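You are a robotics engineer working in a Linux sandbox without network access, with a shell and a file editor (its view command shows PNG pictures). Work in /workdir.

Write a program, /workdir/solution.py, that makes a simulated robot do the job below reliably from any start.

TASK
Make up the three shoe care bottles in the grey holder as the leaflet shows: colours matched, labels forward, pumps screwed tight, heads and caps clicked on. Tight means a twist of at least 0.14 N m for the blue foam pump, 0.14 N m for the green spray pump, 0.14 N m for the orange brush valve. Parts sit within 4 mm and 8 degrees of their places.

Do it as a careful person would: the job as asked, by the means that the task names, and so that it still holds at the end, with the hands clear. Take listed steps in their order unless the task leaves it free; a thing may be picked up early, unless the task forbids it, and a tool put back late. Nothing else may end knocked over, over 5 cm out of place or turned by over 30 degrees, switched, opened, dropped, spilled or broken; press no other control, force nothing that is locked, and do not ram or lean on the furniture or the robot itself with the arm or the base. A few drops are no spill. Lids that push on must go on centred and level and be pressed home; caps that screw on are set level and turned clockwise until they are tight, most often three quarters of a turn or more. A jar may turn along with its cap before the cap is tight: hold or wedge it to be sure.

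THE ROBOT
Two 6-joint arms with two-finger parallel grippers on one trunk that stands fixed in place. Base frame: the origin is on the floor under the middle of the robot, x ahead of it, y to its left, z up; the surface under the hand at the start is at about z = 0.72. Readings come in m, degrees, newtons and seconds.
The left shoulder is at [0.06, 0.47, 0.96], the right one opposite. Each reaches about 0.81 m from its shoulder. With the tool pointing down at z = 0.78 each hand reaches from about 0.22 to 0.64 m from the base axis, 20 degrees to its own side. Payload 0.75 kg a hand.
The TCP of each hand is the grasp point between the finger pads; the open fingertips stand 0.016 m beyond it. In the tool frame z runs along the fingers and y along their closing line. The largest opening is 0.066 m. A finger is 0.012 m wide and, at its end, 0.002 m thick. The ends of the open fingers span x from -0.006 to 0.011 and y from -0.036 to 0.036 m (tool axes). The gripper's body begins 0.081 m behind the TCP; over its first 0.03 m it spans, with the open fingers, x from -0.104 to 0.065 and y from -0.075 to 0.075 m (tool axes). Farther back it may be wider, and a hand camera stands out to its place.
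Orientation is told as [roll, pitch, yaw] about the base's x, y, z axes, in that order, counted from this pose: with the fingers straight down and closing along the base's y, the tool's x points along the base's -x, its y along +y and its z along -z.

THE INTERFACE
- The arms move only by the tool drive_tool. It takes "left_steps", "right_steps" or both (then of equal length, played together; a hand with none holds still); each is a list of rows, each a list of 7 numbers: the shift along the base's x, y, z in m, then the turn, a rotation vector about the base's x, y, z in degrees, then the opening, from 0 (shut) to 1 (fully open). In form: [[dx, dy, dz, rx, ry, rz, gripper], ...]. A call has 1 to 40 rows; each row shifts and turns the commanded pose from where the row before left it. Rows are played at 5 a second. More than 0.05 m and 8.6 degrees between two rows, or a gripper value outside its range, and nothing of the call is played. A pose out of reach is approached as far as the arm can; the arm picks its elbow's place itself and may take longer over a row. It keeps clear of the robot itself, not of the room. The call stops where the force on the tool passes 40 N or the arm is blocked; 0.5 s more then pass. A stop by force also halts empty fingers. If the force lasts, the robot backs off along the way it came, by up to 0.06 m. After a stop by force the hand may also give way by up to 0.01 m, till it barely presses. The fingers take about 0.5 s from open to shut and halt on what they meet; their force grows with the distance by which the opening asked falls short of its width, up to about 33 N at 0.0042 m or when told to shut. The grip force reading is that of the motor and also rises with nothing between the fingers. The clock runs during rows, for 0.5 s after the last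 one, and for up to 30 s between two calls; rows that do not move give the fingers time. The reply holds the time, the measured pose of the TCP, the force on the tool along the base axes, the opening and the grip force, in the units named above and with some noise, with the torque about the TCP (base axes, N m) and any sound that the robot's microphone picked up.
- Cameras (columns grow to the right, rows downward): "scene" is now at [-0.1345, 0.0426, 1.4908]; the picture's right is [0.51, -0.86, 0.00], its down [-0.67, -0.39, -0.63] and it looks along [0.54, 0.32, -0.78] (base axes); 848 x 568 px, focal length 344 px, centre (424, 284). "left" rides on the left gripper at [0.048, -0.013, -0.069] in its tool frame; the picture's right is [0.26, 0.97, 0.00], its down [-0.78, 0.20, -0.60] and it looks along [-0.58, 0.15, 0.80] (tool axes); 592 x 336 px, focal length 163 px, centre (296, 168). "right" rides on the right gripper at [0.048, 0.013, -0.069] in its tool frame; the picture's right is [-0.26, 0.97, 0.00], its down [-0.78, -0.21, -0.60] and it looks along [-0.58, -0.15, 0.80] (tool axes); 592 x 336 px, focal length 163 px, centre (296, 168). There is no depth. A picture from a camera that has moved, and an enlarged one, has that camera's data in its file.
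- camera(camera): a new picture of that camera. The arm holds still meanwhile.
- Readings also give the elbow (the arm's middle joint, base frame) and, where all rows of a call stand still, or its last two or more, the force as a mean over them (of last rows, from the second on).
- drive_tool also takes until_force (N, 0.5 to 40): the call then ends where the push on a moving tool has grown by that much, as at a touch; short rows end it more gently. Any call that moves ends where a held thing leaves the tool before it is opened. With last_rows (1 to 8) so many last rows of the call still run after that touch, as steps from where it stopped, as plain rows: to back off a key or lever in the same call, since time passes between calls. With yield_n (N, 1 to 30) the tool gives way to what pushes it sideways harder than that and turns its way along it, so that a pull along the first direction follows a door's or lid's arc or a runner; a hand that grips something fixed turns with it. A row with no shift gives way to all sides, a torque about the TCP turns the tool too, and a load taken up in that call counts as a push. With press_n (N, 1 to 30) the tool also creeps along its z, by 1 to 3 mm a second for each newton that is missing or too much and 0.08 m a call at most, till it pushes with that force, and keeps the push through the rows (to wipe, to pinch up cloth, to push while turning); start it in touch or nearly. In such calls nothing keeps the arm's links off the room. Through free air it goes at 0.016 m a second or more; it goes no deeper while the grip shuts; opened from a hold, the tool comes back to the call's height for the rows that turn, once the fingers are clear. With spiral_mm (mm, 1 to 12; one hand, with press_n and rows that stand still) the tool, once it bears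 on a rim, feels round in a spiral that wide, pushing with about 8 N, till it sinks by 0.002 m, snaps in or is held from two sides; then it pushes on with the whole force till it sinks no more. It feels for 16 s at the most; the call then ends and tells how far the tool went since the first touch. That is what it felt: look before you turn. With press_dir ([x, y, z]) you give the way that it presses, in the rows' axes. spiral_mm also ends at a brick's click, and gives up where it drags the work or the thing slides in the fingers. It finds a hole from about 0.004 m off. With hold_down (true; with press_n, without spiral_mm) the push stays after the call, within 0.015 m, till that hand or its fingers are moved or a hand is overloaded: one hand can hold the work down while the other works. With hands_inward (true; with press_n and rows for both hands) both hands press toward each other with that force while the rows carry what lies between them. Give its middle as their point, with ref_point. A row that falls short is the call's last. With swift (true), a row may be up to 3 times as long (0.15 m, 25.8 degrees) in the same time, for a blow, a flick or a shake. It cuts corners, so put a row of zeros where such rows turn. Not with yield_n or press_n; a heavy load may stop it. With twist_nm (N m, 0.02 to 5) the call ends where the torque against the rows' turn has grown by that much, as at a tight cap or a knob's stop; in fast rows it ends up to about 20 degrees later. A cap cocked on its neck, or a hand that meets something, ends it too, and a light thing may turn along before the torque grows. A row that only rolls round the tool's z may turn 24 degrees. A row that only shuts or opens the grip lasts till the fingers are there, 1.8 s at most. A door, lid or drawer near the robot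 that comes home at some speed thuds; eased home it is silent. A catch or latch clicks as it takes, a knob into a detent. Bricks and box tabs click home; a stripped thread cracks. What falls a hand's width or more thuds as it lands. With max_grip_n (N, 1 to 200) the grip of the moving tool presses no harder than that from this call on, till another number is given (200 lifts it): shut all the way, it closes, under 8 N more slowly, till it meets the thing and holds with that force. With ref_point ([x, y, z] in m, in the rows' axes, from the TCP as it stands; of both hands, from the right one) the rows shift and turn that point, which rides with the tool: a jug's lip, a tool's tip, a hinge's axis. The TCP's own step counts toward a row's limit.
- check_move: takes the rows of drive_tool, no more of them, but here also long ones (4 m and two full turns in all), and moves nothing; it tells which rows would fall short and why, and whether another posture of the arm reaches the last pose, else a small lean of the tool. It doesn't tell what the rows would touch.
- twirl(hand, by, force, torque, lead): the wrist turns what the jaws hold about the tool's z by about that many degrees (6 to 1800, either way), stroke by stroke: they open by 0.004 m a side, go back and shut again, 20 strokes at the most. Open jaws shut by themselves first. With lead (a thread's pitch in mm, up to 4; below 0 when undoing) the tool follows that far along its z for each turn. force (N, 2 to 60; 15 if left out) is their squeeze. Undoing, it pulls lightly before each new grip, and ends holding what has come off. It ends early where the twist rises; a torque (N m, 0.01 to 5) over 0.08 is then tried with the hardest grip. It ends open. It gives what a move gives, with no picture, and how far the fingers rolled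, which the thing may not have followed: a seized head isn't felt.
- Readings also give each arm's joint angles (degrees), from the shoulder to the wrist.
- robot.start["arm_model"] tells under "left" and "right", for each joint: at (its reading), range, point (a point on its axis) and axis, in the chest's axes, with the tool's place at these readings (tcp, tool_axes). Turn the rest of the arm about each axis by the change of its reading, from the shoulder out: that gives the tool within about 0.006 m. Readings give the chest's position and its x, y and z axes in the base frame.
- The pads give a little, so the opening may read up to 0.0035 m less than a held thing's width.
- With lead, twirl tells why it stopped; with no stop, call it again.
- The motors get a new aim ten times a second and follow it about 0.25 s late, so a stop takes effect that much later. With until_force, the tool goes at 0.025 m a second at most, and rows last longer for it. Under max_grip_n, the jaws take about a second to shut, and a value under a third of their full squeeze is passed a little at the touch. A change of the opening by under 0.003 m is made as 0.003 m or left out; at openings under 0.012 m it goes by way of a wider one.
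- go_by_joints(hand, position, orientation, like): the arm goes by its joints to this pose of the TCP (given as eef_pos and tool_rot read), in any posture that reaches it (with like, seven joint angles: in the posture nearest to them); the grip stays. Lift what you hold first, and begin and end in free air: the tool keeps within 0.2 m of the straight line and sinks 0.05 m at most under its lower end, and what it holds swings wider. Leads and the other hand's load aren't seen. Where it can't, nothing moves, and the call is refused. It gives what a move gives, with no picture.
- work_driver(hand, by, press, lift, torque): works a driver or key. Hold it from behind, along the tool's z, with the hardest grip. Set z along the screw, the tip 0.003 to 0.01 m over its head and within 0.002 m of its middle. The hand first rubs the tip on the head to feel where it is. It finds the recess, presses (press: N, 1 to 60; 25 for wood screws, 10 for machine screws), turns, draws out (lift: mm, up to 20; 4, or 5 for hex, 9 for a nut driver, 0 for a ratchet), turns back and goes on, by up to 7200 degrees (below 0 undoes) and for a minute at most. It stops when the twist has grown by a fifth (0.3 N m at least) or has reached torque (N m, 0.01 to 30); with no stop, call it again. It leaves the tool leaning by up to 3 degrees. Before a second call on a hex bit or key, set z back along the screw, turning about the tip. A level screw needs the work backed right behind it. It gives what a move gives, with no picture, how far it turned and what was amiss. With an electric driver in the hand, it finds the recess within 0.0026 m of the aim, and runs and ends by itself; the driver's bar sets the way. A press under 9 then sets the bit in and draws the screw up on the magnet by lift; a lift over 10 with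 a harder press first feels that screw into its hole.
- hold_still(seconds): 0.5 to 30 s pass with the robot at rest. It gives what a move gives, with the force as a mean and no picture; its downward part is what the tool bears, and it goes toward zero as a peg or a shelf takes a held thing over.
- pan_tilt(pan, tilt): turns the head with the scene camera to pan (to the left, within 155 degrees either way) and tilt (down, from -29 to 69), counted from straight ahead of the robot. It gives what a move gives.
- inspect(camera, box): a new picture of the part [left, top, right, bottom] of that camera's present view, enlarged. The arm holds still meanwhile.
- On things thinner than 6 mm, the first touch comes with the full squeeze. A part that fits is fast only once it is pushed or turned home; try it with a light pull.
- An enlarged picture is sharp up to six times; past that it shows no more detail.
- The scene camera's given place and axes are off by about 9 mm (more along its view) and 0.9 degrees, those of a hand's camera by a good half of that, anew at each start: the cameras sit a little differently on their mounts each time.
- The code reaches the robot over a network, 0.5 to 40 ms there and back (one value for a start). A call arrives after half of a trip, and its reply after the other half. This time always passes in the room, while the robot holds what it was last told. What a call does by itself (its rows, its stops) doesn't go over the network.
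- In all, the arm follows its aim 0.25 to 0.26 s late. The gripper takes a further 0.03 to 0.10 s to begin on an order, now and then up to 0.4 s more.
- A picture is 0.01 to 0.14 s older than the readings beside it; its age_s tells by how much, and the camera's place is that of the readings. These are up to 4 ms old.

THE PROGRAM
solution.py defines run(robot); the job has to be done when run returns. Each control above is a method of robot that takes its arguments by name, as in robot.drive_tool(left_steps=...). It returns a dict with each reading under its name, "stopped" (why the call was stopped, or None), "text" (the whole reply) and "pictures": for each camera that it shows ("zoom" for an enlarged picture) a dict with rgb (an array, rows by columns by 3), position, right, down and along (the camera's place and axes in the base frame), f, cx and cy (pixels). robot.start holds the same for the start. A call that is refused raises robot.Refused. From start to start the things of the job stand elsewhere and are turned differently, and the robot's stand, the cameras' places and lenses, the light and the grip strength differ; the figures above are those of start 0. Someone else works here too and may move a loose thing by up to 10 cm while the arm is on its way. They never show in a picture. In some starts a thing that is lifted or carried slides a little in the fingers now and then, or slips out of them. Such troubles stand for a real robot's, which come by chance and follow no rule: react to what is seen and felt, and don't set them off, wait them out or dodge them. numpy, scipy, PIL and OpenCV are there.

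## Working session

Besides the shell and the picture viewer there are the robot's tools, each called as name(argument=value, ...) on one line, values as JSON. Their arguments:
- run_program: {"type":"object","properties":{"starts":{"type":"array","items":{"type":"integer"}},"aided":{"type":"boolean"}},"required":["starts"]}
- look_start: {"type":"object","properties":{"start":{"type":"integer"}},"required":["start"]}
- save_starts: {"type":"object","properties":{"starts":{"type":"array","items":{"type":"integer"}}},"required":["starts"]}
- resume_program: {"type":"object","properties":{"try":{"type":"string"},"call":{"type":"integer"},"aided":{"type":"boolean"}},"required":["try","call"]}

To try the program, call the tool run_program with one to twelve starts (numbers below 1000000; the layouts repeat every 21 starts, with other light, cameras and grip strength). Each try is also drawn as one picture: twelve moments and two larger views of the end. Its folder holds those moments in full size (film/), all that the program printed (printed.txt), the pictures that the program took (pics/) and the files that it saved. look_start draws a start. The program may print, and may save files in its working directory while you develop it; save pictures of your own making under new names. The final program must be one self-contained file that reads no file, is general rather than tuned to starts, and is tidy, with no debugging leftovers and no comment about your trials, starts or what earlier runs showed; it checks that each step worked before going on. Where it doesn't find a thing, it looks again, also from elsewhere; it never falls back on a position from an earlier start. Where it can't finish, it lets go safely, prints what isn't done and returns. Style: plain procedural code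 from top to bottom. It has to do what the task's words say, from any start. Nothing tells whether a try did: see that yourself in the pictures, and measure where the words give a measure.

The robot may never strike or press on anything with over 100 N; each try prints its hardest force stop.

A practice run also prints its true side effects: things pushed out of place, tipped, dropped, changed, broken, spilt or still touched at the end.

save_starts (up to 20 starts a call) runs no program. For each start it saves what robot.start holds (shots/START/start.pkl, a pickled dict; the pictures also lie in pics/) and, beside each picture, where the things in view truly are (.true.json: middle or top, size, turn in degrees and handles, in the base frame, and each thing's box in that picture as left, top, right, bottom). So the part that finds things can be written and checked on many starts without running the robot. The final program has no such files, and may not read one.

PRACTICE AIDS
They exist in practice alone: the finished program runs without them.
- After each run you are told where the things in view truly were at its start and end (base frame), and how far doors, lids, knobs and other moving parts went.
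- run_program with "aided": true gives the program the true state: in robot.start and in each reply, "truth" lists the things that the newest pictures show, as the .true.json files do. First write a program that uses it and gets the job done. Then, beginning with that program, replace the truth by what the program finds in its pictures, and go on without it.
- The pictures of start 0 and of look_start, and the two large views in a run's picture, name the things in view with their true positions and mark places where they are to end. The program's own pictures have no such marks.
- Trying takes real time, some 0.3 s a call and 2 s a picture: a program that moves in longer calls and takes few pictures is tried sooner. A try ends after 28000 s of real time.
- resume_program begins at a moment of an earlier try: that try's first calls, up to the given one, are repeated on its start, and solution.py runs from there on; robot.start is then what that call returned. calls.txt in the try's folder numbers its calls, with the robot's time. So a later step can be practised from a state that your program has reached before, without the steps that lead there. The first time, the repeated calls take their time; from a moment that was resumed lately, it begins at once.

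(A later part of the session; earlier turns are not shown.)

run_program(starts=[20,23,24,25,26,27,28,29,30,31,32,33])

```text
start 20: the program ran to its end; ended at 1965 s after 1155 calls; force stops 0; side effects: none; picture: runs/028_start20/film.png
truly, at the start (base frame, m): blue bottle middle [0.41, 0.204, 0.771], turned -75.0 degrees; green bottle middle [0.304, 0.112, 0.771], turned -136.0 degrees; orange bottle middle [0.376, 0.085, 0.771], turned -167.0 degrees; blue foam pump middle [0.381, -0.318, 0.737], turned 26.0 degrees; blue foam head middle [0.501, -0.299, 0.729], turned 14.0 degrees; pale blue cap middle [0.514, 0.2, 0.74], turned -122.0 degrees; green spray pump middle [0.466, -0.112, 0.764], turned 0.0 degrees; green spray button middle [0.39, -0.129, 0.729], turned 10.0 degrees; pale green cap middle [0.359, -0.078, 0.74], turned -78.0 degrees; orange brush valve middle [0.282, -0.326, 0.737], turned -131.0 degrees; orange brush head middle [0.371, 0.026, 0.731], turned -130.0 degrees; pale orange cap middle [0.32, -0.17, 0.74], turned -39.0 degrees; dryer door middle [0.53, -0.517, 0.844], turned to 0.0 degrees (shut 0.0, open 110.0); dryer dial middle [0.526, -0.6, 0.988], turned to 0.0 degrees (shut 0.0, open 180.0); neutral polish lid middle [0.57, -0.2, 0.74], turned -80.0 degrees; neutral polish tin middle [0.57, -0.2, 0.731], turned -80.0 degrees
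truly, at the end (base frame, m): blue bottle middle [0.468, 0.055, 0.777], turned -90.0 degrees; green bottle middle [0.468, -0.02, 0.777], turned -90.0 degrees; orange bottle middle [0.467, -0.096, 0.777], turned -90.0 degrees; blue foam pump middle [0.468, 0.055, 0.803], turned -150.0 degrees; pale blue cap middle [0.468, 0.055, 0.853], turned 171.0 degrees; green spray pump middle [0.468, -0.02, 0.803], turned -157.0 degrees; pale green cap middle [0.468, -0.02, 0.853], turned -31.0 degrees; orange brush valve middle [0.467, -0.096, 0.803], turned 132.0 degrees; orange brush head middle [0.467, -0.096, 0.854], turned -130.0 degrees; pale orange cap middle [0.467, -0.096, 0.853], turned 81.0 degrees; dryer dial middle [0.526, -0.6, 0.988], turned to 0.0 degrees (shut 0.0, open 180.0); dryer door middle [0.53, -0.517, 0.844], turned to 0.0 degrees (shut 0.0, open 110.0); dryer start key middle [0.532, -0.688, 0.996], slid to -0.0 (shut 0.0, open 0.004); yellow tray middle [0.405, 0.355, 0.731], turned -90.0 degrees; sponge middle [0.58, 0.42, 0.736]
truly, parts that move: dryer door turns from 0 (shut) to 110 (open) degrees: 0 at the start, 0 to 0 on the way, 0 at the end; dryer dial turns from 0 (shut) to 180 (open) degrees: 0 at the start, 0 to 0 on the way, 0 at the end; top drawer slides from 0 (shut) to 575 (open) mm: 0 at the start, 0 to 0 on the way, 0 at the end; second drawer slides from 0 (shut) to 575 (open) mm: 0 at the start, 0 to 0 on the way, 0 at the end; dryer start key slides from 0 (shut) to 4 (open) mm: -0 at the start, -0 to -0 on the way, -0 at the end
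Setback: there is less room round the green pump than it seemed.
Setback: the green bottle would not go home.
Setback: the orange bottle would not go home.
Setback: the blue head is not where it was.
Looking for the blue head again.
All three bottles are made up.

start 23: the program ran to its end; ended at 1437 s after 789 calls; force stops 5, the hardest at 55 N; side effects: none; picture: runs/028_start23/film.png
truly, at the start (base frame, m): blue bottle middle [0.371, 0.339, 0.771], turned 120.0 degrees; green bottle middle [0.356, 0.223, 0.771], turned 26.0 degrees; orange bottle middle [0.387, 0.117, 0.771], turned -85.0 degrees; blue foam pump middle [0.483, 0.145, 0.757], turned 145.0 degrees; blue foam head middle [0.348, 0.04, 0.729], turned -60.0 degrees; pale blue cap middle [0.302, -0.196, 0.74], turned 20.0 degrees; green spray pump middle [0.412, -0.157, 0.737], turned -45.0 degrees; green spray button middle [0.495, -0.174, 0.729], turned -126.0 degrees; pale green cap middle [0.279, 0.233, 0.74], turned -115.0 degrees; orange brush valve middle [0.411, 0.224, 0.736], turned -25.0 degrees; orange brush head middle [0.297, 0.031, 0.731], turned -147.0 degrees; pale orange cap middle [0.325, 0.092, 0.74], turned -12.0 degrees; yellow tray middle [0.405, 0.505, 0.731], turned -90.0 degrees; spare plastic tub middle [0.66, 0.39, 0.751], turned -87.0 degrees; neutral polish lid middle [0.57, -0.05, 0.74], turned -80.0 degrees; sponge middle [0.58, 0.57, 0.736]
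truly, at the end (base frame, m): blue bottle middle [0.468, 0.205, 0.777], turned -91.0 degrees; green bottle middle [0.469, 0.13, 0.777], turned -90.0 degrees; orange bottle middle [0.468, 0.055, 0.777], turned -92.0 degrees; blue foam pump middle [0.468, 0.205, 0.803], turned 143.0 degrees; blue foam head middle [0.348, 0.04, 0.729], turned -60.0 degrees; pale blue cap middle [0.302, -0.196, 0.74], turned 20.0 degrees; green spray pump middle [0.415, -0.157, 0.736], turned 32.0 degrees; green spray button middle [0.495, -0.174, 0.729], turned -126.0 degrees; pale green cap middle [0.279, 0.233, 0.74], turned -115.0 degrees; orange brush valve middle [0.468, 0.055, 0.803], turned 38.0 degrees; orange brush head middle [0.297, 0.031, 0.731], turned -147.0 degrees; pale orange cap middle [0.325, 0.092, 0.74], turned -12.0 degrees; dryer start key middle [0.532, -0.538, 0.996], slid to -0.0 (shut 0.0, open 0.004); dryer dial middle [0.526, -0.45, 0.988], turned to 0.0 degrees (shut 0.0, open 180.0); yellow tray middle [0.405, 0.505, 0.731], turned -90.0 degrees; dryer door middle [0.53, -0.367, 0.844], turned to 0.0 degrees (shut 0.0, open 110.0)
truly, parts that move: dryer dial turns from 0 (shut) to 180 (open) degrees: 0 at the start, 0 to 0 on the way, 0 at the end; dryer start key slides from 0 (shut) to 4 (open) mm: -0 at the start, -0 to -0 on the way, -0 at the end; dryer door turns from 0 (shut) to 110 (open) degrees: 0 at the start, 0 to 0 on the way, 0 at the end; top drawer slides from 0 (shut) to 575 (open) mm: 0 at the start, 0 to 0 on the way, 0 at the end
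Setback: the green bottle would not go home.
Setback: the green pump is not where it was.
Looking for the green pump again.
Setback: the orange pump does not sit right.
Setback: the fingers met something at the green pump.
Setback: there is less room round the green pump than it seemed.
Setback: the fingers met something at the green pump.
Setback: the fingers met something at the green pump.
Setback: the fingers met something at the green pump.
Setback: there is less room round the green pump than it seemed.
Setback: the fingers met something at the green pump.
Setback: the fingers met something at the green pump.
Not done: green pump, blue head, green head, orange head, blue cap, green cap, orange cap.

start 24: the program ran to its end; ended at 1611 s after 896 calls; force stops 0; side effects: none; picture: runs/028_start24/film.png
truly, at the start (base frame, m): blue bottle middle [0.329, 0.093, 0.771], turned -70.0 degrees; green bottle middle [0.489, 0.2, 0.771], turned -158.0 degrees; orange bottle middle [0.392, 0.176, 0.771], turned -50.0 degrees; blue foam pump middle [0.371, -0.154, 0.737], turned 84.0 degrees; blue foam head middle [0.338, -0.049, 0.729], turned 111.0 degrees; pale blue cap middle [0.459, 0.084, 0.74], turned 28.0 degrees; green spray pump middle [0.431, -0.09, 0.737], turned -30.0 degrees; green spray button middle [0.329, -0.313, 0.729], turned -88.0 degrees; pale green cap middle [0.442, -0.153, 0.74], turned -62.0 degrees; orange brush valve middle [0.535, -0.162, 0.737], turned 161.0 degrees; orange brush head middle [0.39, 0.07, 0.731], turned 157.0 degrees; pale orange cap middle [0.392, -0.009, 0.74], turned 8.0 degrees; dryer door middle [0.58, -0.517, 0.844], turned to 0.0 degrees (shut 0.0, open 110.0); dryer dial middle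 [0.576, -0.6, 0.988], turned to 0.0 degrees (shut 0.0, open 180.0); neutral polish lid middle [0.62, -0.2, 0.74], turned -80.0 degrees; neutral polish tin middle [0.62, -0.2, 0.731], turned -80.0 degrees
truly, at the end (base frame, m): blue bottle middle [0.518, 0.055, 0.777], turned -90.0 degrees; green bottle middle [0.517, -0.021, 0.777], turned -90.0 degrees; orange bottle middle [0.519, -0.094, 0.777], turned -90.0 degrees; blue foam pump middle [0.518, 0.055, 0.803], turned -170.0 degrees; pale blue cap middle [0.518, 0.055, 0.853], turned -16.0 degrees; green spray pump middle [0.517, -0.021, 0.803], turned -164.0 degrees; pale green cap middle [0.517, -0.021, 0.853], turned 11.0 degrees; orange brush valve middle [0.519, -0.094, 0.803], turned -112.0 degrees; orange brush head middle [0.519, -0.094, 0.854], turned 93.0 degrees; pale orange cap middle [0.519, -0.094, 0.853], turned -7.0 degrees; dryer dial middle [0.576, -0.6, 0.988], turned to 0.0 degrees (shut 0.0, open 180.0); dryer door middle [0.58, -0.517, 0.844], turned to 0.0 degrees (shut 0.0, open 110.0); dryer start key middle [0.582, -0.688, 0.996], slid to -0.0 (shut 0.0, open 0.004); yellow tray middle [0.455, 0.355, 0.731], turned -90.0 degrees
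truly, parts that move: dryer door turns from 0 (shut) to 110 (open) degrees: 0 at the start, 0 to 0 on the way, 0 at the end; dryer dial turns from 0 (shut) to 180 (open) degrees: 0 at the start, 0 to 0 on the way, 0 at the end; dryer start key slides from 0 (shut) to 4 (open) mm: -0 at the start, -0 to -0 on the way, -0 at the end; top drawer slides from 0 (shut) to 575 (open) mm: 0 at the start, 0 to 0 on the way, 0 at the end
Setback: the blue pump is not where it was.
Looking for the blue pump again.
All three bottles are made up.

start 25: the program ran to its end; ended at 1839 s after 1054 calls; force stops 0; side effects: none; picture: runs/028_start25/film.png
truly, at the start (base frame, m): blue bottle middle [0.448, 0.22, 0.771], turned 143.0 degrees; green bottle middle [0.555, 0.22, 0.771], turned -1.0 degrees; orange bottle middle [0.361, 0.241, 0.771], turned 84.0 degrees; blue foam pump middle [0.585, -0.237, 0.737], turned 176.0 degrees; blue foam head middle [0.38, -0.276, 0.729], turned -176.0 degrees; pale blue cap middle [0.358, 0.078, 0.74], turned -42.0 degrees; green spray pump middle [0.343, -0.111, 0.736], turned 107.0 degrees; green spray button middle [0.411, -0.014, 0.729], turned -59.0 degrees; pale green cap middle [0.406, -0.323, 0.74], turned 82.0 degrees; orange brush valve middle [0.521, -0.131, 0.737], turned 27.0 degrees; orange brush head middle [0.409, 0.149, 0.731], turned -69.0 degrees; pale orange cap middle [0.338, 0.005, 0.74], turned -131.0 degrees; neutral polish lid middle [0.62, -0.15, 0.74], turned -80.0 degrees; neutral polish tin middle [0.62, -0.15, 0.731], turned -80.0 degrees; yellow tray middle [0.455, 0.405, 0.731], turned -90.0 degrees; dryer door middle [0.58, -0.467, 0.844], turned to 0.0 degrees (shut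 0.0, open 110.0)
truly, at the end (base frame, m): blue bottle middle [0.518, 0.105, 0.777], turned -90.0 degrees; green bottle middle [0.519, 0.029, 0.777], turned -90.0 degrees; orange bottle middle [0.519, -0.044, 0.777], turned -90.0 degrees; blue foam pump middle [0.518, 0.105, 0.803], turned 124.0 degrees; pale blue cap middle [0.518, 0.105, 0.853], turned 18.0 degrees; green spray pump middle [0.519, 0.029, 0.803], turned 106.0 degrees; pale green cap middle [0.519, 0.029, 0.853], turned 52.0 degrees; orange brush valve middle [0.519, -0.044, 0.803], turned -173.0 degrees; orange brush head middle [0.519, -0.044, 0.854], turned -10.0 degrees; pale orange cap middle [0.519, -0.044, 0.853], turned 169.0 degrees; dryer dial middle [0.576, -0.55, 0.988], turned to 0.0 degrees (shut 0.0, open 180.0); dryer start key middle [0.582, -0.638, 0.996], slid to -0.0 (shut 0.0, open 0.004); dryer door middle [0.58, -0.467, 0.844], turned to 0.0 degrees (shut 0.0, open 110.0); yellow tray middle [0.455, 0.405, 0.731], turned -90.0 degrees
truly, parts that move: dryer door turns from 0 (shut) to 110 (open) degrees: 0 at the start, 0 to 0 on the way, 0 at the end; dryer dial turns from 0 (shut) to 180 (open) degrees: 0 at the start, 0 to 0 on the way, 0 at the end; dryer start key slides from 0 (shut) to 4 (open) mm: -0 at the start, -0 to -0 on the way, -0 at the end; top drawer slides from 0 (shut) to 575 (open) mm: 0 at the start, 0 to 0 on the way, 0 at the end; second drawer slides from 0 (shut) to 575 (open) mm: 0 at the start, 0 to 0 on the way, 0 at the end
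Setback: the blue pump did not come free.
All three bottles are made up.

start 26: the program ran to its end; ended at 1599 s after 935 calls; force stops 0; side effects: none; picture: runs/028_start26/film.png
truly, at the start (base frame, m): blue bottle middle [0.519, 0.31, 0.771], turned 132.0 degrees; green bottle middle [0.406, 0.243, 0.771], turned -1.0 degrees; orange bottle middle [0.391, 0.123, 0.771], turned 131.0 degrees; blue foam pump middle [0.616, 0.084, 0.741], turned 64.0 degrees; blue foam head middle [0.321, 0.115, 0.729], turned 162.0 degrees; pale blue cap middle [0.324, 0.261, 0.74], turned -85.0 degrees; green spray pump middle [0.355, 0.006, 0.737], turned -115.0 degrees; green spray button middle [0.427, 0.021, 0.729], turned -84.0 degrees; pale green cap middle [0.35, -0.08, 0.74], turned 58.0 degrees; orange brush valve middle [0.359, -0.104, 0.736], turned 93.0 degrees; orange brush head middle [0.516, 0.244, 0.731], turned 124.0 degrees; pale orange cap middle [0.532, -0.088, 0.74], turned 168.0 degrees; neutral polish lid middle [0.62, -0.1, 0.74], turned -80.0 degrees; neutral polish tin middle [0.62, -0.1, 0.731], turned -80.0 degrees; yellow tray middle [0.455, 0.455, 0.731], turned -90.0 degrees; dryer door middle [0.58, -0.417, 0.844], turned to 0.0 degrees (shut 0.0, open 110.0)
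truly, at the end (base frame, m): blue bottle middle [0.518, 0.155, 0.777], turned -91.0 degrees; green bottle middle [0.518, 0.08, 0.777], turned -91.0 degrees; orange bottle middle [0.518, 0.004, 0.777], turned -90.0 degrees; blue foam pump middle [0.518, 0.155, 0.803], turned 85.0 degrees; pale blue cap middle [0.518, 0.155, 0.853], turned 153.0 degrees; green spray pump middle [0.518, 0.08, 0.803], turned 178.0 degrees; pale green cap middle [0.518, 0.08, 0.853], turned -130.0 degrees; orange brush valve middle [0.518, 0.004, 0.803], turned 82.0 degrees; orange brush head middle [0.518, 0.004, 0.854], turned 152.0 degrees; pale orange cap middle [0.518, 0.004, 0.853], turned -160.0 degrees; dryer dial middle [0.576, -0.5, 0.988], turned to 0.0 degrees (shut 0.0, open 180.0); dryer start key middle [0.582, -0.588, 0.996], slid to -0.0 (shut 0.0, open 0.004); yellow tray middle [0.455, 0.455, 0.731], turned -90.0 degrees; dryer door middle [0.58, -0.417, 0.844], turned to 0.0 degrees (shut 0.0, open 110.0)
truly, parts that move: dryer door turns from 0 (shut) to 110 (open) degrees: 0 at the start, 0 to 0 on the way, 0 at the end; dryer dial turns from 0 (shut) to 180 (open) degrees: 0 at the start, 0 to 0 on the way, 0 at the end; dryer start key slides from 0 (shut) to 4 (open) mm: -0 at the start, -0 to -0 on the way, -0 at the end; top drawer slides from 0 (shut) to 575 (open) mm: 0 at the start, 0 to 0 on the way, 0 at the end
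All three bottles are made up.

start 27: the program ran to its end; ended at 2146 s after 1147 calls; force stops 0; side effects: cs foam head on the floor; picture: runs/028_start27/film.png
truly, at the start (base frame, m): blue bottle middle [0.524, 0.24, 0.771], turned 107.0 degrees; green bottle middle [0.411, 0.032, 0.771], turned 135.0 degrees; orange bottle middle [0.415, 0.186, 0.771], turned -112.0 degrees; blue foam pump middle [0.415, -0.151, 0.737], turned -19.0 degrees; blue foam head middle [0.572, -0.256, 0.729], turned 30.0 degrees; pale blue cap middle [0.426, -0.044, 0.74], turned 28.0 degrees; green spray pump middle [0.573, -0.06, 0.737], turned -176.0 degrees; green spray button middle [0.51, -0.129, 0.729], turned -82.0 degrees; pale green cap middle [0.509, -0.273, 0.74], turned 48.0 degrees; orange brush valve middle [0.602, 0.067, 0.74], turned -6.0 degrees; orange brush head middle [0.449, -0.296, 0.731], turned 139.0 degrees; pale orange cap middle [0.357, -0.041, 0.74], turned -96.0 degrees; yellow tray middle [0.455, 0.405, 0.731], turned -90.0 degrees
truly, at the end (base frame, m): blue bottle middle [0.519, 0.105, 0.777], turned -90.0 degrees; green bottle middle [0.518, 0.029, 0.777], turned -90.0 degrees; orange bottle middle [0.517, -0.046, 0.777], turned -90.0 degrees; blue foam pump middle [0.519, 0.105, 0.803], turned -137.0 degrees; pale blue cap middle [0.426, -0.044, 0.74], turned 28.0 degrees; green spray pump middle [0.518, 0.029, 0.803], turned -177.0 degrees; green spray button middle [0.517, 0.029, 0.852], turned 144.0 degrees; pale green cap middle [0.512, -0.341, 0.74], turned 54.0 degrees; orange brush valve middle [0.517, -0.046, 0.803], turned -147.0 degrees; orange brush head middle [0.517, -0.046, 0.854], turned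 91.0 degrees; pale orange cap middle [0.357, -0.041, 0.74], turned -96.0 degrees; dryer dial middle [0.576, -0.55, 0.988], turned to 0.0 degrees (shut 0.0, open 180.0); dryer start key middle [0.582, -0.638, 0.996], slid to -0.0 (shut 0.0, open 0.004); dryer door middle [0.58, -0.467, 0.844], turned to 0.0 degrees (shut 0.0, open 110.0); yellow tray middle [0.455, 0.405, 0.731], turned -90.0 degrees
truly, parts that move: dryer dial turns from 0 (shut) to 180 (open) degrees: 0 at the start, 0 to 0 on the way, 0 at the end; dryer start key slides from 0 (shut) to 4 (open) mm: -0 at the start, -0 to -0 on the way, -0 at the end; dryer door turns from 0 (shut) to 110 (open) degrees: 0 at the start, 0 to 0 on the way, 0 at the end; top drawer slides from 0 (shut) to 575 (open) mm: 0 at the start, 0 to 0 on the way, 0 at the end; second drawer slides from 0 (shut) to 575 (open) mm: 0 at the start, 0 to 0 on the way, 0 at the end
Setback: the green cap is not where it was.
Looking for the green cap again.
Setback: the blue head slipped out of the fingers.
Looking for the blue head again.
Setback: there is less room round the blue head than it seemed.
Setback: the fingers missed the blue head.
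Setback: the fingers missed the blue head.
Setback: the fingers missed the blue head.
Setback: the fingers missed the blue head.
Setback: the fingers missed the blue head.
Setback: the fingers missed the blue head.
Not done: blue head, blue cap, green cap, orange cap.

start 28: the program crashed; ended at 25 s after 12 calls; force stops 0; side effects: none; picture: runs/028_start28/film.png
truly, at the start (base frame, m): blue bottle middle [0.397, 0.179, 0.771], turned 150.0 degrees; green bottle middle [0.362, 0.311, 0.771], turned -89.0 degrees; orange bottle middle [0.326, 0.096, 0.771], turned -48.0 degrees; blue foam pump middle [0.52, 0.071, 0.737], turned 175.0 degrees; blue foam head middle [0.366, -0.084, 0.729], turned -126.0 degrees; pale blue cap middle [0.305, 0.196, 0.74], turned 51.0 degrees; green spray pump middle [0.33, -0.238, 0.737], turned 88.0 degrees; green spray button middle [0.276, -0.06, 0.729], turned -174.0 degrees; pale green cap middle [0.397, -0.239, 0.74], turned -20.0 degrees; orange brush valve middle [0.411, 0.098, 0.737], turned 7.0 degrees; orange brush head middle [0.518, -0.185, 0.731], turned -134.0 degrees; pale orange cap middle [0.353, -0.02, 0.74], turned 125.0 degrees; yellow tray middle [0.405, 0.455, 0.731], turned -90.0 degrees; spare plastic tub middle [0.66, 0.34, 0.751], turned -87.0 degrees; neutral polish lid middle [0.57, -0.1, 0.74], turned -80.0 degrees; neutral polish tin middle [0.57, -0.1, 0.731], turned -80.0 degrees
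truly, at the end (base frame, m): blue bottle middle [0.397, 0.179, 0.771], turned 150.0 degrees; green bottle middle [0.362, 0.311, 0.771], turned -89.0 degrees; orange bottle middle [0.326, 0.096, 0.771], turned -48.0 degrees; blue foam pump middle [0.52, 0.071, 0.737], turned 175.0 degrees; blue foam head middle [0.366, -0.084, 0.729], turned -126.0 degrees; pale blue cap middle [0.305, 0.196, 0.74], turned 51.0 degrees; green spray pump middle [0.33, -0.238, 0.737], turned 88.0 degrees; green spray button middle [0.276, -0.06, 0.729], turned -174.0 degrees; pale green cap middle [0.397, -0.239, 0.74], turned -20.0 degrees; orange brush valve middle [0.411, 0.098, 0.737], turned 7.0 degrees; orange brush head middle [0.518, -0.185, 0.731], turned -134.0 degrees; pale orange cap middle [0.353, -0.02, 0.74], turned 125.0 degrees; dryer dial middle [0.526, -0.5, 0.988], turned to 0.0 degrees (shut 0.0, open 180.0); dryer door middle [0.53, -0.417, 0.844], turned to 0.0 degrees (shut 0.0, open 110.0); yellow tray middle [0.405, 0.455, 0.731], turned -90.0 degrees; sponge middle [0.58, 0.52, 0.736]
truly, parts that move: dryer door turns from 0 (shut) to 110 (open) degrees: 0 at the start, 0 to 0 on the way, 0 at the end; dryer dial turns from 0 (shut) to 180 (open) degrees: 0 at the start, 0 to 0 on the way, 0 at the end; dryer start key slides from 0 (shut) to 4 (open) mm: -0 at the start, -0 to -0 on the way, -0 at the end
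Traceback (most recent call last):
  File "solution.py", line 2355, in run
    step(cell)
    ~~~~^^^^^^
  File "solution.py", line 1818, in survey
    calibrate_arm(cell, arm)
    ~~~~~~~~~~~~~^^^^^^^^^^^
  File "solution.py", line 1734, in calibrate_arm
    fitted += mounted and refine(cell, [view])
                          ~~~~~~^^^^^^^^^^^^^^
  File "solution.py", line 928, in refine
    hand.twist = -search(own[:1], [b for b in bodies if b not in loads], [], hand.spread, hand.pivot, 6.0)
                  ~~~~~~^^^^^^^^^^^^^^^^^^^^^^^^^^^^^^^^^^^^^^^^^^^^^^^^^^^^^^^^^^^^^^^^^^^^^^^^^^^^^^^^^^
  File "solution.py", line 480, in search
    sights = [(view, visible_edges(view, bodies, others)) for view in views]
                     ~~~~~~~~~~~~~^^^^^^^^^^^^^^^^^^^^^^
  File "solution.py", line 349, in visible_edges
    own_mark = np.tile((flat == 1) & np.array([b is body for b in bodies])[owner], 2)
                       ~~~~~~~~~~~~^~~~~~~~~~~~~~~~~~~~~~~~~~~~~~~~~~~~~~~~~~~~~~
TypeError: ufunc 'bitwise_and' not supported for the input types, and the inputs could not be safely coerced to any supported types according to the casting rule ''safe''

start 29: the program ran to its end; ended at 1771 s after 1039 calls; force stops 0; side effects: none; picture: runs/028_start29/film.png
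truly, at the start (base frame, m): blue bottle middle [0.346, 0.223, 0.771], turned 89.0 degrees; green bottle middle [0.373, 0.285, 0.771], turned 4.0 degrees; orange bottle middle [0.457, 0.357, 0.771], turned -32.0 degrees; blue foam pump middle [0.321, -0.014, 0.737], turned -175.0 degrees; blue foam head middle [0.345, 0.152, 0.729], turned -24.0 degrees; pale blue cap middle [0.355, 0.079, 0.74], turned -103.0 degrees; green spray pump middle [0.267, -0.092, 0.737], turned -94.0 degrees; green spray button middle [0.408, 0.215, 0.729], turned -118.0 degrees; pale green cap middle [0.396, -0.191, 0.74], turned -74.0 degrees; orange brush valve middle [0.519, 0.131, 0.737], turned 173.0 degrees; orange brush head middle [0.457, -0.161, 0.731], turned 138.0 degrees; pale orange cap middle [0.257, 0.058, 0.74], turned 153.0 degrees; yellow tray middle [0.405, 0.505, 0.731], turned -90.0 degrees; neutral polish lid middle [0.57, -0.05, 0.74], turned -80.0 degrees; spare plastic tub middle [0.66, 0.39, 0.751], turned -87.0 degrees; neutral polish tin middle [0.57, -0.05, 0.731], turned -80.0 degrees
truly, at the end (base frame, m): blue bottle middle [0.469, 0.205, 0.777], turned -90.0 degrees; green bottle middle [0.468, 0.129, 0.777], turned -90.0 degrees; orange bottle middle [0.468, 0.054, 0.777], turned -90.0 degrees; blue foam pump middle [0.469, 0.205, 0.803], turned 88.0 degrees; pale blue cap middle [0.469, 0.205, 0.853], turned 165.0 degrees; green spray pump middle [0.468, 0.129, 0.803], turned -161.0 degrees; pale green cap middle [0.468, 0.129, 0.853], turned -102.0 degrees; orange brush valve middle [0.468, 0.054, 0.803], turned 131.0 degrees; pale orange cap middle [0.468, 0.054, 0.853], turned -84.0 degrees; dryer dial middle [0.526, -0.45, 0.988], turned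 to 0.0 degrees (shut 0.0, open 180.0); dryer start key middle [0.532, -0.538, 0.996], slid to -0.0 (shut 0.0, open 0.004); yellow tray middle [0.405, 0.505, 0.731], turned -90.0 degrees; dryer door middle [0.53, -0.367, 0.844], turned to 0.0 degrees (shut 0.0, open 110.0); sponge middle [0.58, 0.57, 0.736]
truly, parts that move: dryer dial turns from 0 (shut) to 180 (open) degrees: 0 at the start, 0 to 0 on the way, 0 at the end; dryer start key slides from 0 (shut) to 4 (open) mm: -0 at the start, -0 to -0 on the way, -0 at the end; dryer door turns from 0 (shut) to 110 (open) degrees: 0 at the start, 0 to 0 on the way, 0 at the end; top drawer slides from 0 (shut) to 575 (open) mm: 0 at the start, 0 to 0 on the way, 0 at the end; second drawer slides from 0 (shut) to 575 (open) mm: 0 at the start, 0 to 0 on the way, 0 at the end
All three bottles are made up.

start 30: the program ran to its end; ended at 1534 s after 829 calls; force stops 0; side effects: none; picture: runs/028_start30/film.png
truly, at the start (base frame, m): blue bottle middle [0.366, 0.198, 0.771], turned 150.0 degrees; green bottle middle [0.482, 0.202, 0.771], turned -14.0 degrees; orange bottle middle [0.295, 0.154, 0.771], turned 22.0 degrees; blue foam pump middle [0.325, -0.129, 0.736], turned 101.0 degrees; blue foam head middle [0.493, -0.191, 0.729], turned -123.0 degrees; pale blue cap middle [0.394, 0.11, 0.74], turned 44.0 degrees; green spray pump middle [0.395, -0.314, 0.737], turned -35.0 degrees; green spray button middle [0.414, -0.175, 0.729], turned -32.0 degrees; pale green cap middle [0.338, -0.335, 0.74], turned 18.0 degrees; orange brush valve middle [0.343, -0.197, 0.736], turned -56.0 degrees; orange brush head middle [0.425, 0.176, 0.731], turned -179.0 degrees; pale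 orange cap middle [0.337, -0.05, 0.74], turned -109.0 degrees; neutral polish lid middle [0.57, -0.2, 0.74], turned -80.0 degrees; neutral polish tin middle [0.57, -0.2, 0.731], turned -80.0 degrees; dryer door middle [0.53, -0.517, 0.844], turned to 0.0 degrees (shut 0.0, open 110.0); black polish lid middle [0.66, -0.23, 0.74], turned -110.0 degrees
truly, at the end (base frame, m): blue bottle middle [0.468, 0.054, 0.777], turned -90.0 degrees; green bottle middle [0.467, -0.02, 0.777], turned -90.0 degrees; orange bottle middle [0.467, -0.095, 0.777], turned -90.0 degrees; blue foam pump middle [0.468, 0.054, 0.803], turned 178.0 degrees; pale blue cap middle [0.468, 0.054, 0.853], turned -13.0 degrees; green spray pump middle [0.467, -0.02, 0.803], turned 167.0 degrees; green spray button middle [0.467, -0.02, 0.852], turned 26.0 degrees; pale green cap middle [0.467, -0.02, 0.853], turned -65.0 degrees; orange brush valve middle [0.467, -0.095, 0.803], turned -4.0 degrees; pale orange cap middle [0.467, -0.095, 0.853], turned -137.0 degrees; dryer dial middle [0.526, -0.6, 0.988], turned to 0.0 degrees (shut 0.0, open 180.0); dryer door middle [0.53, -0.517, 0.844], turned to 0.0 degrees (shut 0.0, open 110.0); dryer start key middle [0.532, -0.688, 0.996], slid to -0.0 (shut 0.0, open 0.004); yellow tray middle [0.405, 0.355, 0.731], turned -90.0 degrees; sponge middle [0.58, 0.42, 0.736]; care set leaflet middle [0.717, -0.539, 1.163], turned -107.0 degrees
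truly, parts that move: dryer door turns from 0 (shut) to 110 (open) degrees: 0 at the start, 0 to 0 on the way, 0 at the end; dryer dial turns from 0 (shut) to 180 (open) degrees: 0 at the start, 0 to 0 on the way, 0 at the end; dryer start key slides from 0 (shut) to 4 (open) mm: -0 at the start, -0 to -0 on the way, -0 at the end; top drawer slides from 0 (shut) to 575 (open) mm: 0 at the start, 0 to 0 on the way, 0 at the end
Setback: the green cap is not where it was.
Looking for the green cap again.
All three bottles are made up.

start 31: the program ran to its end; ended at 2042 s after 1184 calls; force stops 0; side effects: none; picture: runs/028_start31/film.png
truly, at the start (base frame, m): blue bottle middle [0.447, 0.095, 0.771], turned 176.0 degrees; green bottle middle [0.561, 0.245, 0.771], turned -113.0 degrees; orange bottle middle [0.454, 0.243, 0.771], turned -155.0 degrees; blue foam pump middle [0.548, -0.151, 0.737], turned 175.0 degrees; blue foam head middle [0.574, -0.24, 0.729], turned -103.0 degrees; pale blue cap middle [0.632, -0.253, 0.74], turned -34.0 degrees; green spray pump middle [0.427, -0.236, 0.737], turned 9.0 degrees; green spray button middle [0.391, 0.187, 0.729], turned -115.0 degrees; pale green cap middle [0.404, -0.107, 0.74], turned 154.0 degrees; orange brush valve middle [0.395, 0.018, 0.737], turned -176.0 degrees; orange brush head middle [0.399, 0.137, 0.731], turned -91.0 degrees; pale orange cap middle [0.491, -0.022, 0.74], turned -155.0 degrees; yellow tray middle [0.505, 0.405, 0.731], turned -90.0 degrees
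truly, at the end (base frame, m): blue bottle middle [0.568, 0.105, 0.777], turned -90.0 degrees; green bottle middle [0.567, 0.03, 0.777], turned -90.0 degrees; orange bottle middle [0.568, -0.045, 0.777], turned -90.0 degrees; blue foam pump middle [0.568, 0.105, 0.803], turned -166.0 degrees; pale blue cap middle [0.568, 0.105, 0.853], turned 97.0 degrees; green spray pump middle [0.567, 0.03, 0.803], turned -116.0 degrees; pale green cap middle [0.567, 0.03, 0.853], turned 172.0 degrees; orange brush valve middle [0.568, -0.045, 0.803], turned -93.0 degrees; orange brush head middle [0.568, -0.045, 0.854], turned -65.0 degrees; pale orange cap middle [0.568, -0.045, 0.853], turned -109.0 degrees; dryer dial middle [0.626, -0.55, 0.988], turned to 0.0 degrees (shut 0.0, open 180.0); dryer start key middle [0.632, -0.638, 0.996], slid to -0.0 (shut 0.0, open 0.004); yellow tray middle [0.505, 0.405, 0.731], turned -90.0 degrees; dryer door middle [0.63, -0.467, 0.844], turned to 0.0 degrees (shut 0.0, open 110.0)
truly, parts that move: dryer door turns from 0 (shut) to 110 (open) degrees: 0 at the start, 0 to 0 on the way, 0 at the end; dryer dial turns from 0 (shut) to 180 (open) degrees: 0 at the start, 0 to 0 on the way, 0 at the end; dryer start key slides from 0 (shut) to 4 (open) mm: -0 at the start, -0 to -0 on the way, -0 at the end; top drawer slides from 0 (shut) to 575 (open) mm: 0 at the start, 0 to 0 on the way, 0 at the end
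Setback: the orange pump is not where it was.
Looking for the orange pump again.
All three bottles are made up.

start 32: the program ran to its end; ended at 1845 s after 1026 calls; force stops 0; side effects: none; picture: runs/028_start32/film.png
truly, at the start (base frame, m): blue bottle middle [0.415, 0.106, 0.771], turned -146.0 degrees; green bottle middle [0.469, 0.193, 0.771], turned 78.0 degrees; orange bottle middle [0.398, 0.235, 0.771], turned 20.0 degrees; blue foam pump middle [0.419, -0.283, 0.737], turned -177.0 degrees; blue foam head middle [0.387, -0.121, 0.729], turned -64.0 degrees; pale blue cap middle [0.343, 0.076, 0.74], turned -18.0 degrees; green spray pump middle [0.618, -0.068, 0.736], turned -44.0 degrees; green spray button middle [0.564, -0.329, 0.729], turned 58.0 degrees; pale green cap middle [0.33, -0.019, 0.74], turned -113.0 degrees; orange brush valve middle [0.393, -0.128, 0.744], turned 53.0 degrees; orange brush head middle [0.346, 0.142, 0.731], turned -145.0 degrees; pale orange cap middle [0.43, -0.046, 0.74], turned -89.0 degrees; neutral polish lid middle [0.618, -0.151, 0.74], turned -79.0 degrees; neutral polish tin middle [0.618, -0.151, 0.731], turned -79.0 degrees; dryer door middle [0.58, -0.467, 0.844], turned to 0.0 degrees (shut 0.0, open 110.0); black polish lid middle [0.71, -0.18, 0.74], turned -110.0 degrees
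truly, at the end (base frame, m): blue bottle middle [0.518, 0.104, 0.777], turned -90.0 degrees; green bottle middle [0.519, 0.029, 0.777], turned -90.0 degrees; orange bottle middle [0.519, -0.044, 0.777], turned -90.0 degrees; blue foam pump middle [0.518, 0.104, 0.803], turned -129.0 degrees; pale blue cap middle [0.518, 0.104, 0.853], turned 59.0 degrees; green spray pump middle [0.519, 0.029, 0.803], turned -171.0 degrees; pale green cap middle [0.519, 0.029, 0.853], turned -53.0 degrees; orange brush valve middle [0.519, -0.044, 0.803], turned 130.0 degrees; orange brush head middle [0.519, -0.044, 0.854], turned -85.0 degrees; pale orange cap middle [0.519, -0.044, 0.853], turned -72.0 degrees; dryer dial middle [0.576, -0.55, 0.988], turned to 0.0 degrees (shut 0.0, open 180.0); dryer start key middle [0.582, -0.638, 0.996], slid to -0.0 (shut 0.0, open 0.004); dryer door middle [0.58, -0.467, 0.844], turned to -0.0 degrees (shut 0.0, open 110.0); yellow tray middle [0.455, 0.405, 0.731], turned -90.0 degrees
truly, parts that move: dryer door turns from 0 (shut) to 110 (open) degrees: 0 at the start, 0 to 0 on the way, -0 at the end; dryer start key slides from 0 (shut) to 4 (open) mm: -0 at the start, -0 to -0 on the way, -0 at the end; dryer dial turns from 0 (shut) to 180 (open) degrees: 0 at the start, 0 to 0 on the way, 0 at the end; top drawer slides from 0 (shut) to 575 (open) mm: 0 at the start, 0 to 0 on the way, 0 at the end; second drawer slides from 0 (shut) to 575 (open) mm: 0 at the start, 0 to 0 on the way, 0 at the end
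All three bottles are made up.

start 33: the program ran to its end; ended at 2121 s after 1403 calls; force stops 0; side effects: none; picture: runs/028_start33/film.png
truly, at the start (base frame, m): blue bottle middle [0.455, -0.052, 0.771], turned 168.0 degrees; green bottle middle [0.538, 0.219, 0.771], turned 117.0 degrees; orange bottle middle [0.451, 0.178, 0.771], turned 19.0 degrees; blue foam pump middle [0.568, 0.113, 0.734], turned -160.0 degrees; blue foam head middle [0.375, -0.005, 0.729], turned 120.0 degrees; pale blue cap middle [0.361, 0.177, 0.74], turned 8.0 degrees; green spray pump middle [0.375, 0.059, 0.737], turned -95.0 degrees; green spray button middle [0.399, -0.103, 0.729], turned -93.0 degrees; pale green cap middle [0.537, -0.278, 0.74], turned -45.0 degrees; orange brush valve middle [0.337, -0.134, 0.737], turned -43.0 degrees; orange brush head middle [0.505, -0.134, 0.731], turned 174.0 degrees; pale orange cap middle [0.449, 0.089, 0.74], turned -56.0 degrees; neutral polish lid middle [0.62, -0.15, 0.74], turned -80.0 degrees; neutral polish tin middle [0.62, -0.15, 0.731], turned -80.0 degrees; dryer door middle [0.58, -0.467, 0.844], turned to 0.0 degrees (shut 0.0, open 110.0); yellow tray middle [0.455, 0.405, 0.731], turned -90.0 degrees
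truly, at the end (base frame, m): blue bottle middle [0.518, 0.104, 0.777], turned -91.0 degrees; green bottle middle [0.517, 0.029, 0.777], turned -90.0 degrees; orange bottle middle [0.518, -0.045, 0.777], turned -89.0 degrees; blue foam pump middle [0.518, 0.104, 0.803], turned 121.0 degrees; pale blue cap middle [0.518, 0.104, 0.853], turned -82.0 degrees; green spray pump middle [0.517, 0.029, 0.803], turned 162.0 degrees; pale green cap middle [0.517, 0.029, 0.853], turned -60.0 degrees; orange brush valve middle [0.518, -0.045, 0.803], turned -173.0 degrees; orange brush head middle [0.518, -0.045, 0.854], turned -113.0 degrees; pale orange cap middle [0.518, -0.045, 0.853], turned 142.0 degrees; dryer dial middle [0.576, -0.55, 0.988], turned to 0.0 degrees (shut 0.0, open 180.0); dryer start key middle [0.582, -0.638, 0.996], slid to -0.0 (shut 0.0, open 0.004); dryer door middle [0.58, -0.467, 0.844], turned to 0.0 degrees (shut 0.0, open 110.0); yellow tray middle [0.455, 0.405, 0.731], turned -90.0 degrees
truly, parts that move: dryer door turns from 0 (shut) to 110 (open) degrees: 0 at the start, 0 to 0 on the way, 0 at the end; dryer start key slides from 0 (shut) to 4 (open) mm: -0 at the start, -0 to -0 on the way, -0 at the end; dryer dial turns from 0 (shut) to 180 (open) degrees: 0 at the start, 0 to 0 on the way, 0 at the end; top drawer slides from 0 (shut) to 575 (open) mm: 0 at the start, 0 to 0 on the way, 0 at the end
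Setback: the orange cap would not go home.
All three bottles are made up.
```

```bash
cd /workdir; cut -c1-250 runs/028_start28/log.txt; ls runs/028_start28 runs/028_start28/pics; cat runs/028_start28/calls.txt | cut -c1-150
```

```text
  #1    6.1 l 17 [278.7 498.5 1028.9] w66.0 g 0.0 F [0.1 -0.2 -1.2] T [-0.05 0.01 0.01]  
      err [-0.37 -0.07 0.26 0.04 0.1 -0.48] way [1 -1 1 -1 1 1] [-1.3 -1.5 -1.1]
  #2   11.1 r 22 [280.5 -498.5 1029.5] w66.0 g 0.0 F [1 0.2 0.1] T [0.01 -0.01 -0.05]  
      err [0.5 0.13 0 -0.11 -0.04 0.41] way [-1 -1 1 1 -1 -1] [0.5 1.5 -0.5]
FIT 1 s[0 -0.1 0.1 -0 -0 -0] Ho:36/64
  #11   25.2 r 27 [327.7 -401.5 966.8] w66.0 g 0.0 F [-0.2 -1 -0.3] T [0.01 0.05 0.01]  
      err [-0.11 0.05 0.56 -0.11 -0.09 -0.28] way [1 1 1 1 -1 -1] [-2.3 -1.5 -3.2]
runs/028_start28:
calls.txt
film
film.png
fit001.jpg
log.txt
moves.pkl
pics
printed.txt
solution.py

runs/028_start28/pics:
000_left.json
000_left.png
000_right.json
000_right.png
000_scene.json
000_scene.png
006_scene.json
006_scene.png
007_zoom.json
007_zoom.png
008_zoom.json
008_zoom.png
009_zoom.json
009_zoom.png
010_zoom.json
010_zoom.png
011_zoom.json
011_zoom.png
012_zoom.json
012_zoom.png
015_right.json
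015_right.png
1 6.1 s drive_tool
2 11.1 s drive_tool
3 12.2 s pan_tilt
4 12.2 s camera
5 16.3 s inspect
6 16.4 s inspect
7 16.6 s inspect
8 16.7 s inspect
9 16.8 s inspect
10 17.0 s inspect
11 25.2 s drive_tool
12 25.3 s camera
```

```bash
cd /workdir && grep -nE "PLAN|PINCH|TROUBLE|SEATED|ENDS|screwed|room |force" runs/028_start23/log.txt | cut -c1-330
```

```text
61:PLAN blue pump left cost 12.8 relay  w 4.4 lean 3 42 t 86.5
69:room 0.9 0.8 opening 17.4
73:room 0.9 0.9 opening 17.4
115:PLAN blue bottle left cost 0.1 final  w 42.0 lean 0 0 t 182.9
119:room 20.0 20.0 opening 62.5
123:room 20.0 20.0 opening 62.5
174:SEATED blue bottle True 0.97 0.99 -0.6 0.45
182:PLAN green bottle left cost 0.1 final  w 42.0 lean 0 0 t 249.8
186:room 20.0 20.0 opening 62.5
190:room 20.0 20.0 opening 62.5
467:TROUBLE the green bottle would not go home
499:PLAN orange bottle left cost 0.2 final  w 42.0 lean 20 20 t 506.9
503:room 20.0 20.0 opening 62.5
507:room 20.0 20.0 opening 62.5
570:SEATED orange bottle True 0.76 0.62 0.9 0.32
580:PLAN green bottle left cost 0.1 final  w 42.0 lean 10 10 t 581.0
584:room 20.0 20.0 opening 62.5
588:room 20.0 20.0 opening 62.5
655:SEATED green bottle True 1.0 0.57 -0.1 0.32
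665:PLAN blue pump left cost 1.1 final  w 35.2 lean 30 60 t 663.8
669:room 13.8 13.8 opening 55.7
673:room 13.8 13.8 opening 55.7
736:SEATED blue pump True 0.58 0.14 5.5 0.14
838:screwed True -0.7
846:PLAN green pump right cost 9.3 relay  w 35.2 lean 36 20 t 892.7
852:TROUBLE the green pump is not where it was
865:PLAN orange pump left cost 1.7 final  w 35.2 lean 30 60 t 917.6
875:room 4.2 3.6 opening 43.7
880:room 4.2 3.9 opening 43.7
953:SEATED orange pump True 0.67 0.69 9.9 0.46
954:TROUBLE the orange pump does not sit right
1040:screwed True 0.1
1048:PLAN green pump right cost 10.4 relay  w 12.8 lean 52 30 t 1145.3
1054:room 8.0 8.0 opening 19.8
1059:room 8.0 8.0 opening 19.8
1063:  #673 1169.5 r 10 [404.6 -179.1 764] w20.2 g 0.1 F [1.5 0.4 0] T [-0.06 -0.01 0.07]  stopped in row 5 (right hand): the force on the tool passed its limit at 55 N (the readings are from after the stop); the commanded pose is now the measured one
1067:TROUBLE the fingers met something at the green pump
1076:PLAN green pump right cost 11.7 relay  w 35.2 lean 25 20 t 1182.2
1083:room 2.1 2.1 opening 40.7
1088:room 2.1 -5.3 opening 40.7
1091:TROUBLE there is less room round the green pump than it seemed
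1101:PLAN green pump right cost 12.0 relay  w 4.4 lean 18 10 t 1216.3
1107:room 11.8 11.2 opening 24.9
1111:room 11.8 11.0 opening 24.9
1115:  #707 1240.8 r  8 [421 -169.3 762.8] w26.7 g 0.0 F [0.8 2.3 4.4] T [-0.02 -0.06 0.02]  stopped in row 7 (right hand): the force on the tool passed its limit at 40 N (the readings are from after the stop); the commanded pose is now the measured one
1119:TROUBLE the fingers met something at the green pump
1128:PLAN green pump right cost 12.0 relay  w 4.4 lean 18 18 t 1253.7
1135:room 10.3 12.2 opening 21.9
1139:room 10.3 12.2 opening 21.9
1141:  #721 1277.7 r  9 [418.9 -165.5 761.1] w22.9 g 1.6 F [-1.6 -0.9 5.5] T [-0.12 0.1 -0.05]  stopped in row 8 (right hand): the force on the tool passed its limit at 40 N (the readings are from after the stop); the commanded pose is now the measured one
1145:TROUBLE the fingers met something at the green pump
1154:PLAN green pump right cost 7.6 relay  w 35.2 lean 25 25 t 1286.7
1159:room 3.0 -1.6 opening 45.2
1163:room 3.0 -1.7 opening 45.2
1165:  #737 1309.9 r 10 [395.5 -145.6 764.6] w45.0 g 0.0 F [-0.7 -0.3 5.5] T [-0.12 0.04 -0.03]  stopped in row 8 (right hand): the force on the tool passed its limit at 42 N (the readings are from after the stop); the commanded pose is now the measured one
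1169:TROUBLE the fingers met something at the green pump
1178:PLAN green pump right cost 12.1 relay  w 35.2 lean 31 10 t 1322.6
1183:room 4.3 4.3 opening 43.7
1189:room 4.3 -2.7 opening 43.7
1192:TROUBLE there is less room round the green pump than it seemed
1201:PLAN green pump right cost 12.5 relay  w 4.4 lean 0 0 t 1353.1
1209:room 5.6 5.6 opening 14.4
1214:room 5.6 6.0 opening 14.4
1222:TROUBLE the fingers met something at the green pump
1233:PLAN green pump right cost 13.0 relay  w 35.2 lean 25 20 t 1397.2
1238:room 2.4 2.6 opening 42.2
1242:room 2.4 2.5 opening 42.2
1244:  #786 1424.8 r 10 [406.6 -148.8 760.2] w41.9 g 0.1 F [-1.6 0.2 4] T [-0.04 0.01 -0.01]  stopped in row 9 (right hand): the force on the tool passed its limit at 40 N (the readings are from after the stop); the commanded pose is now the measured one
1248:TROUBLE the fingers met something at the green pump
```

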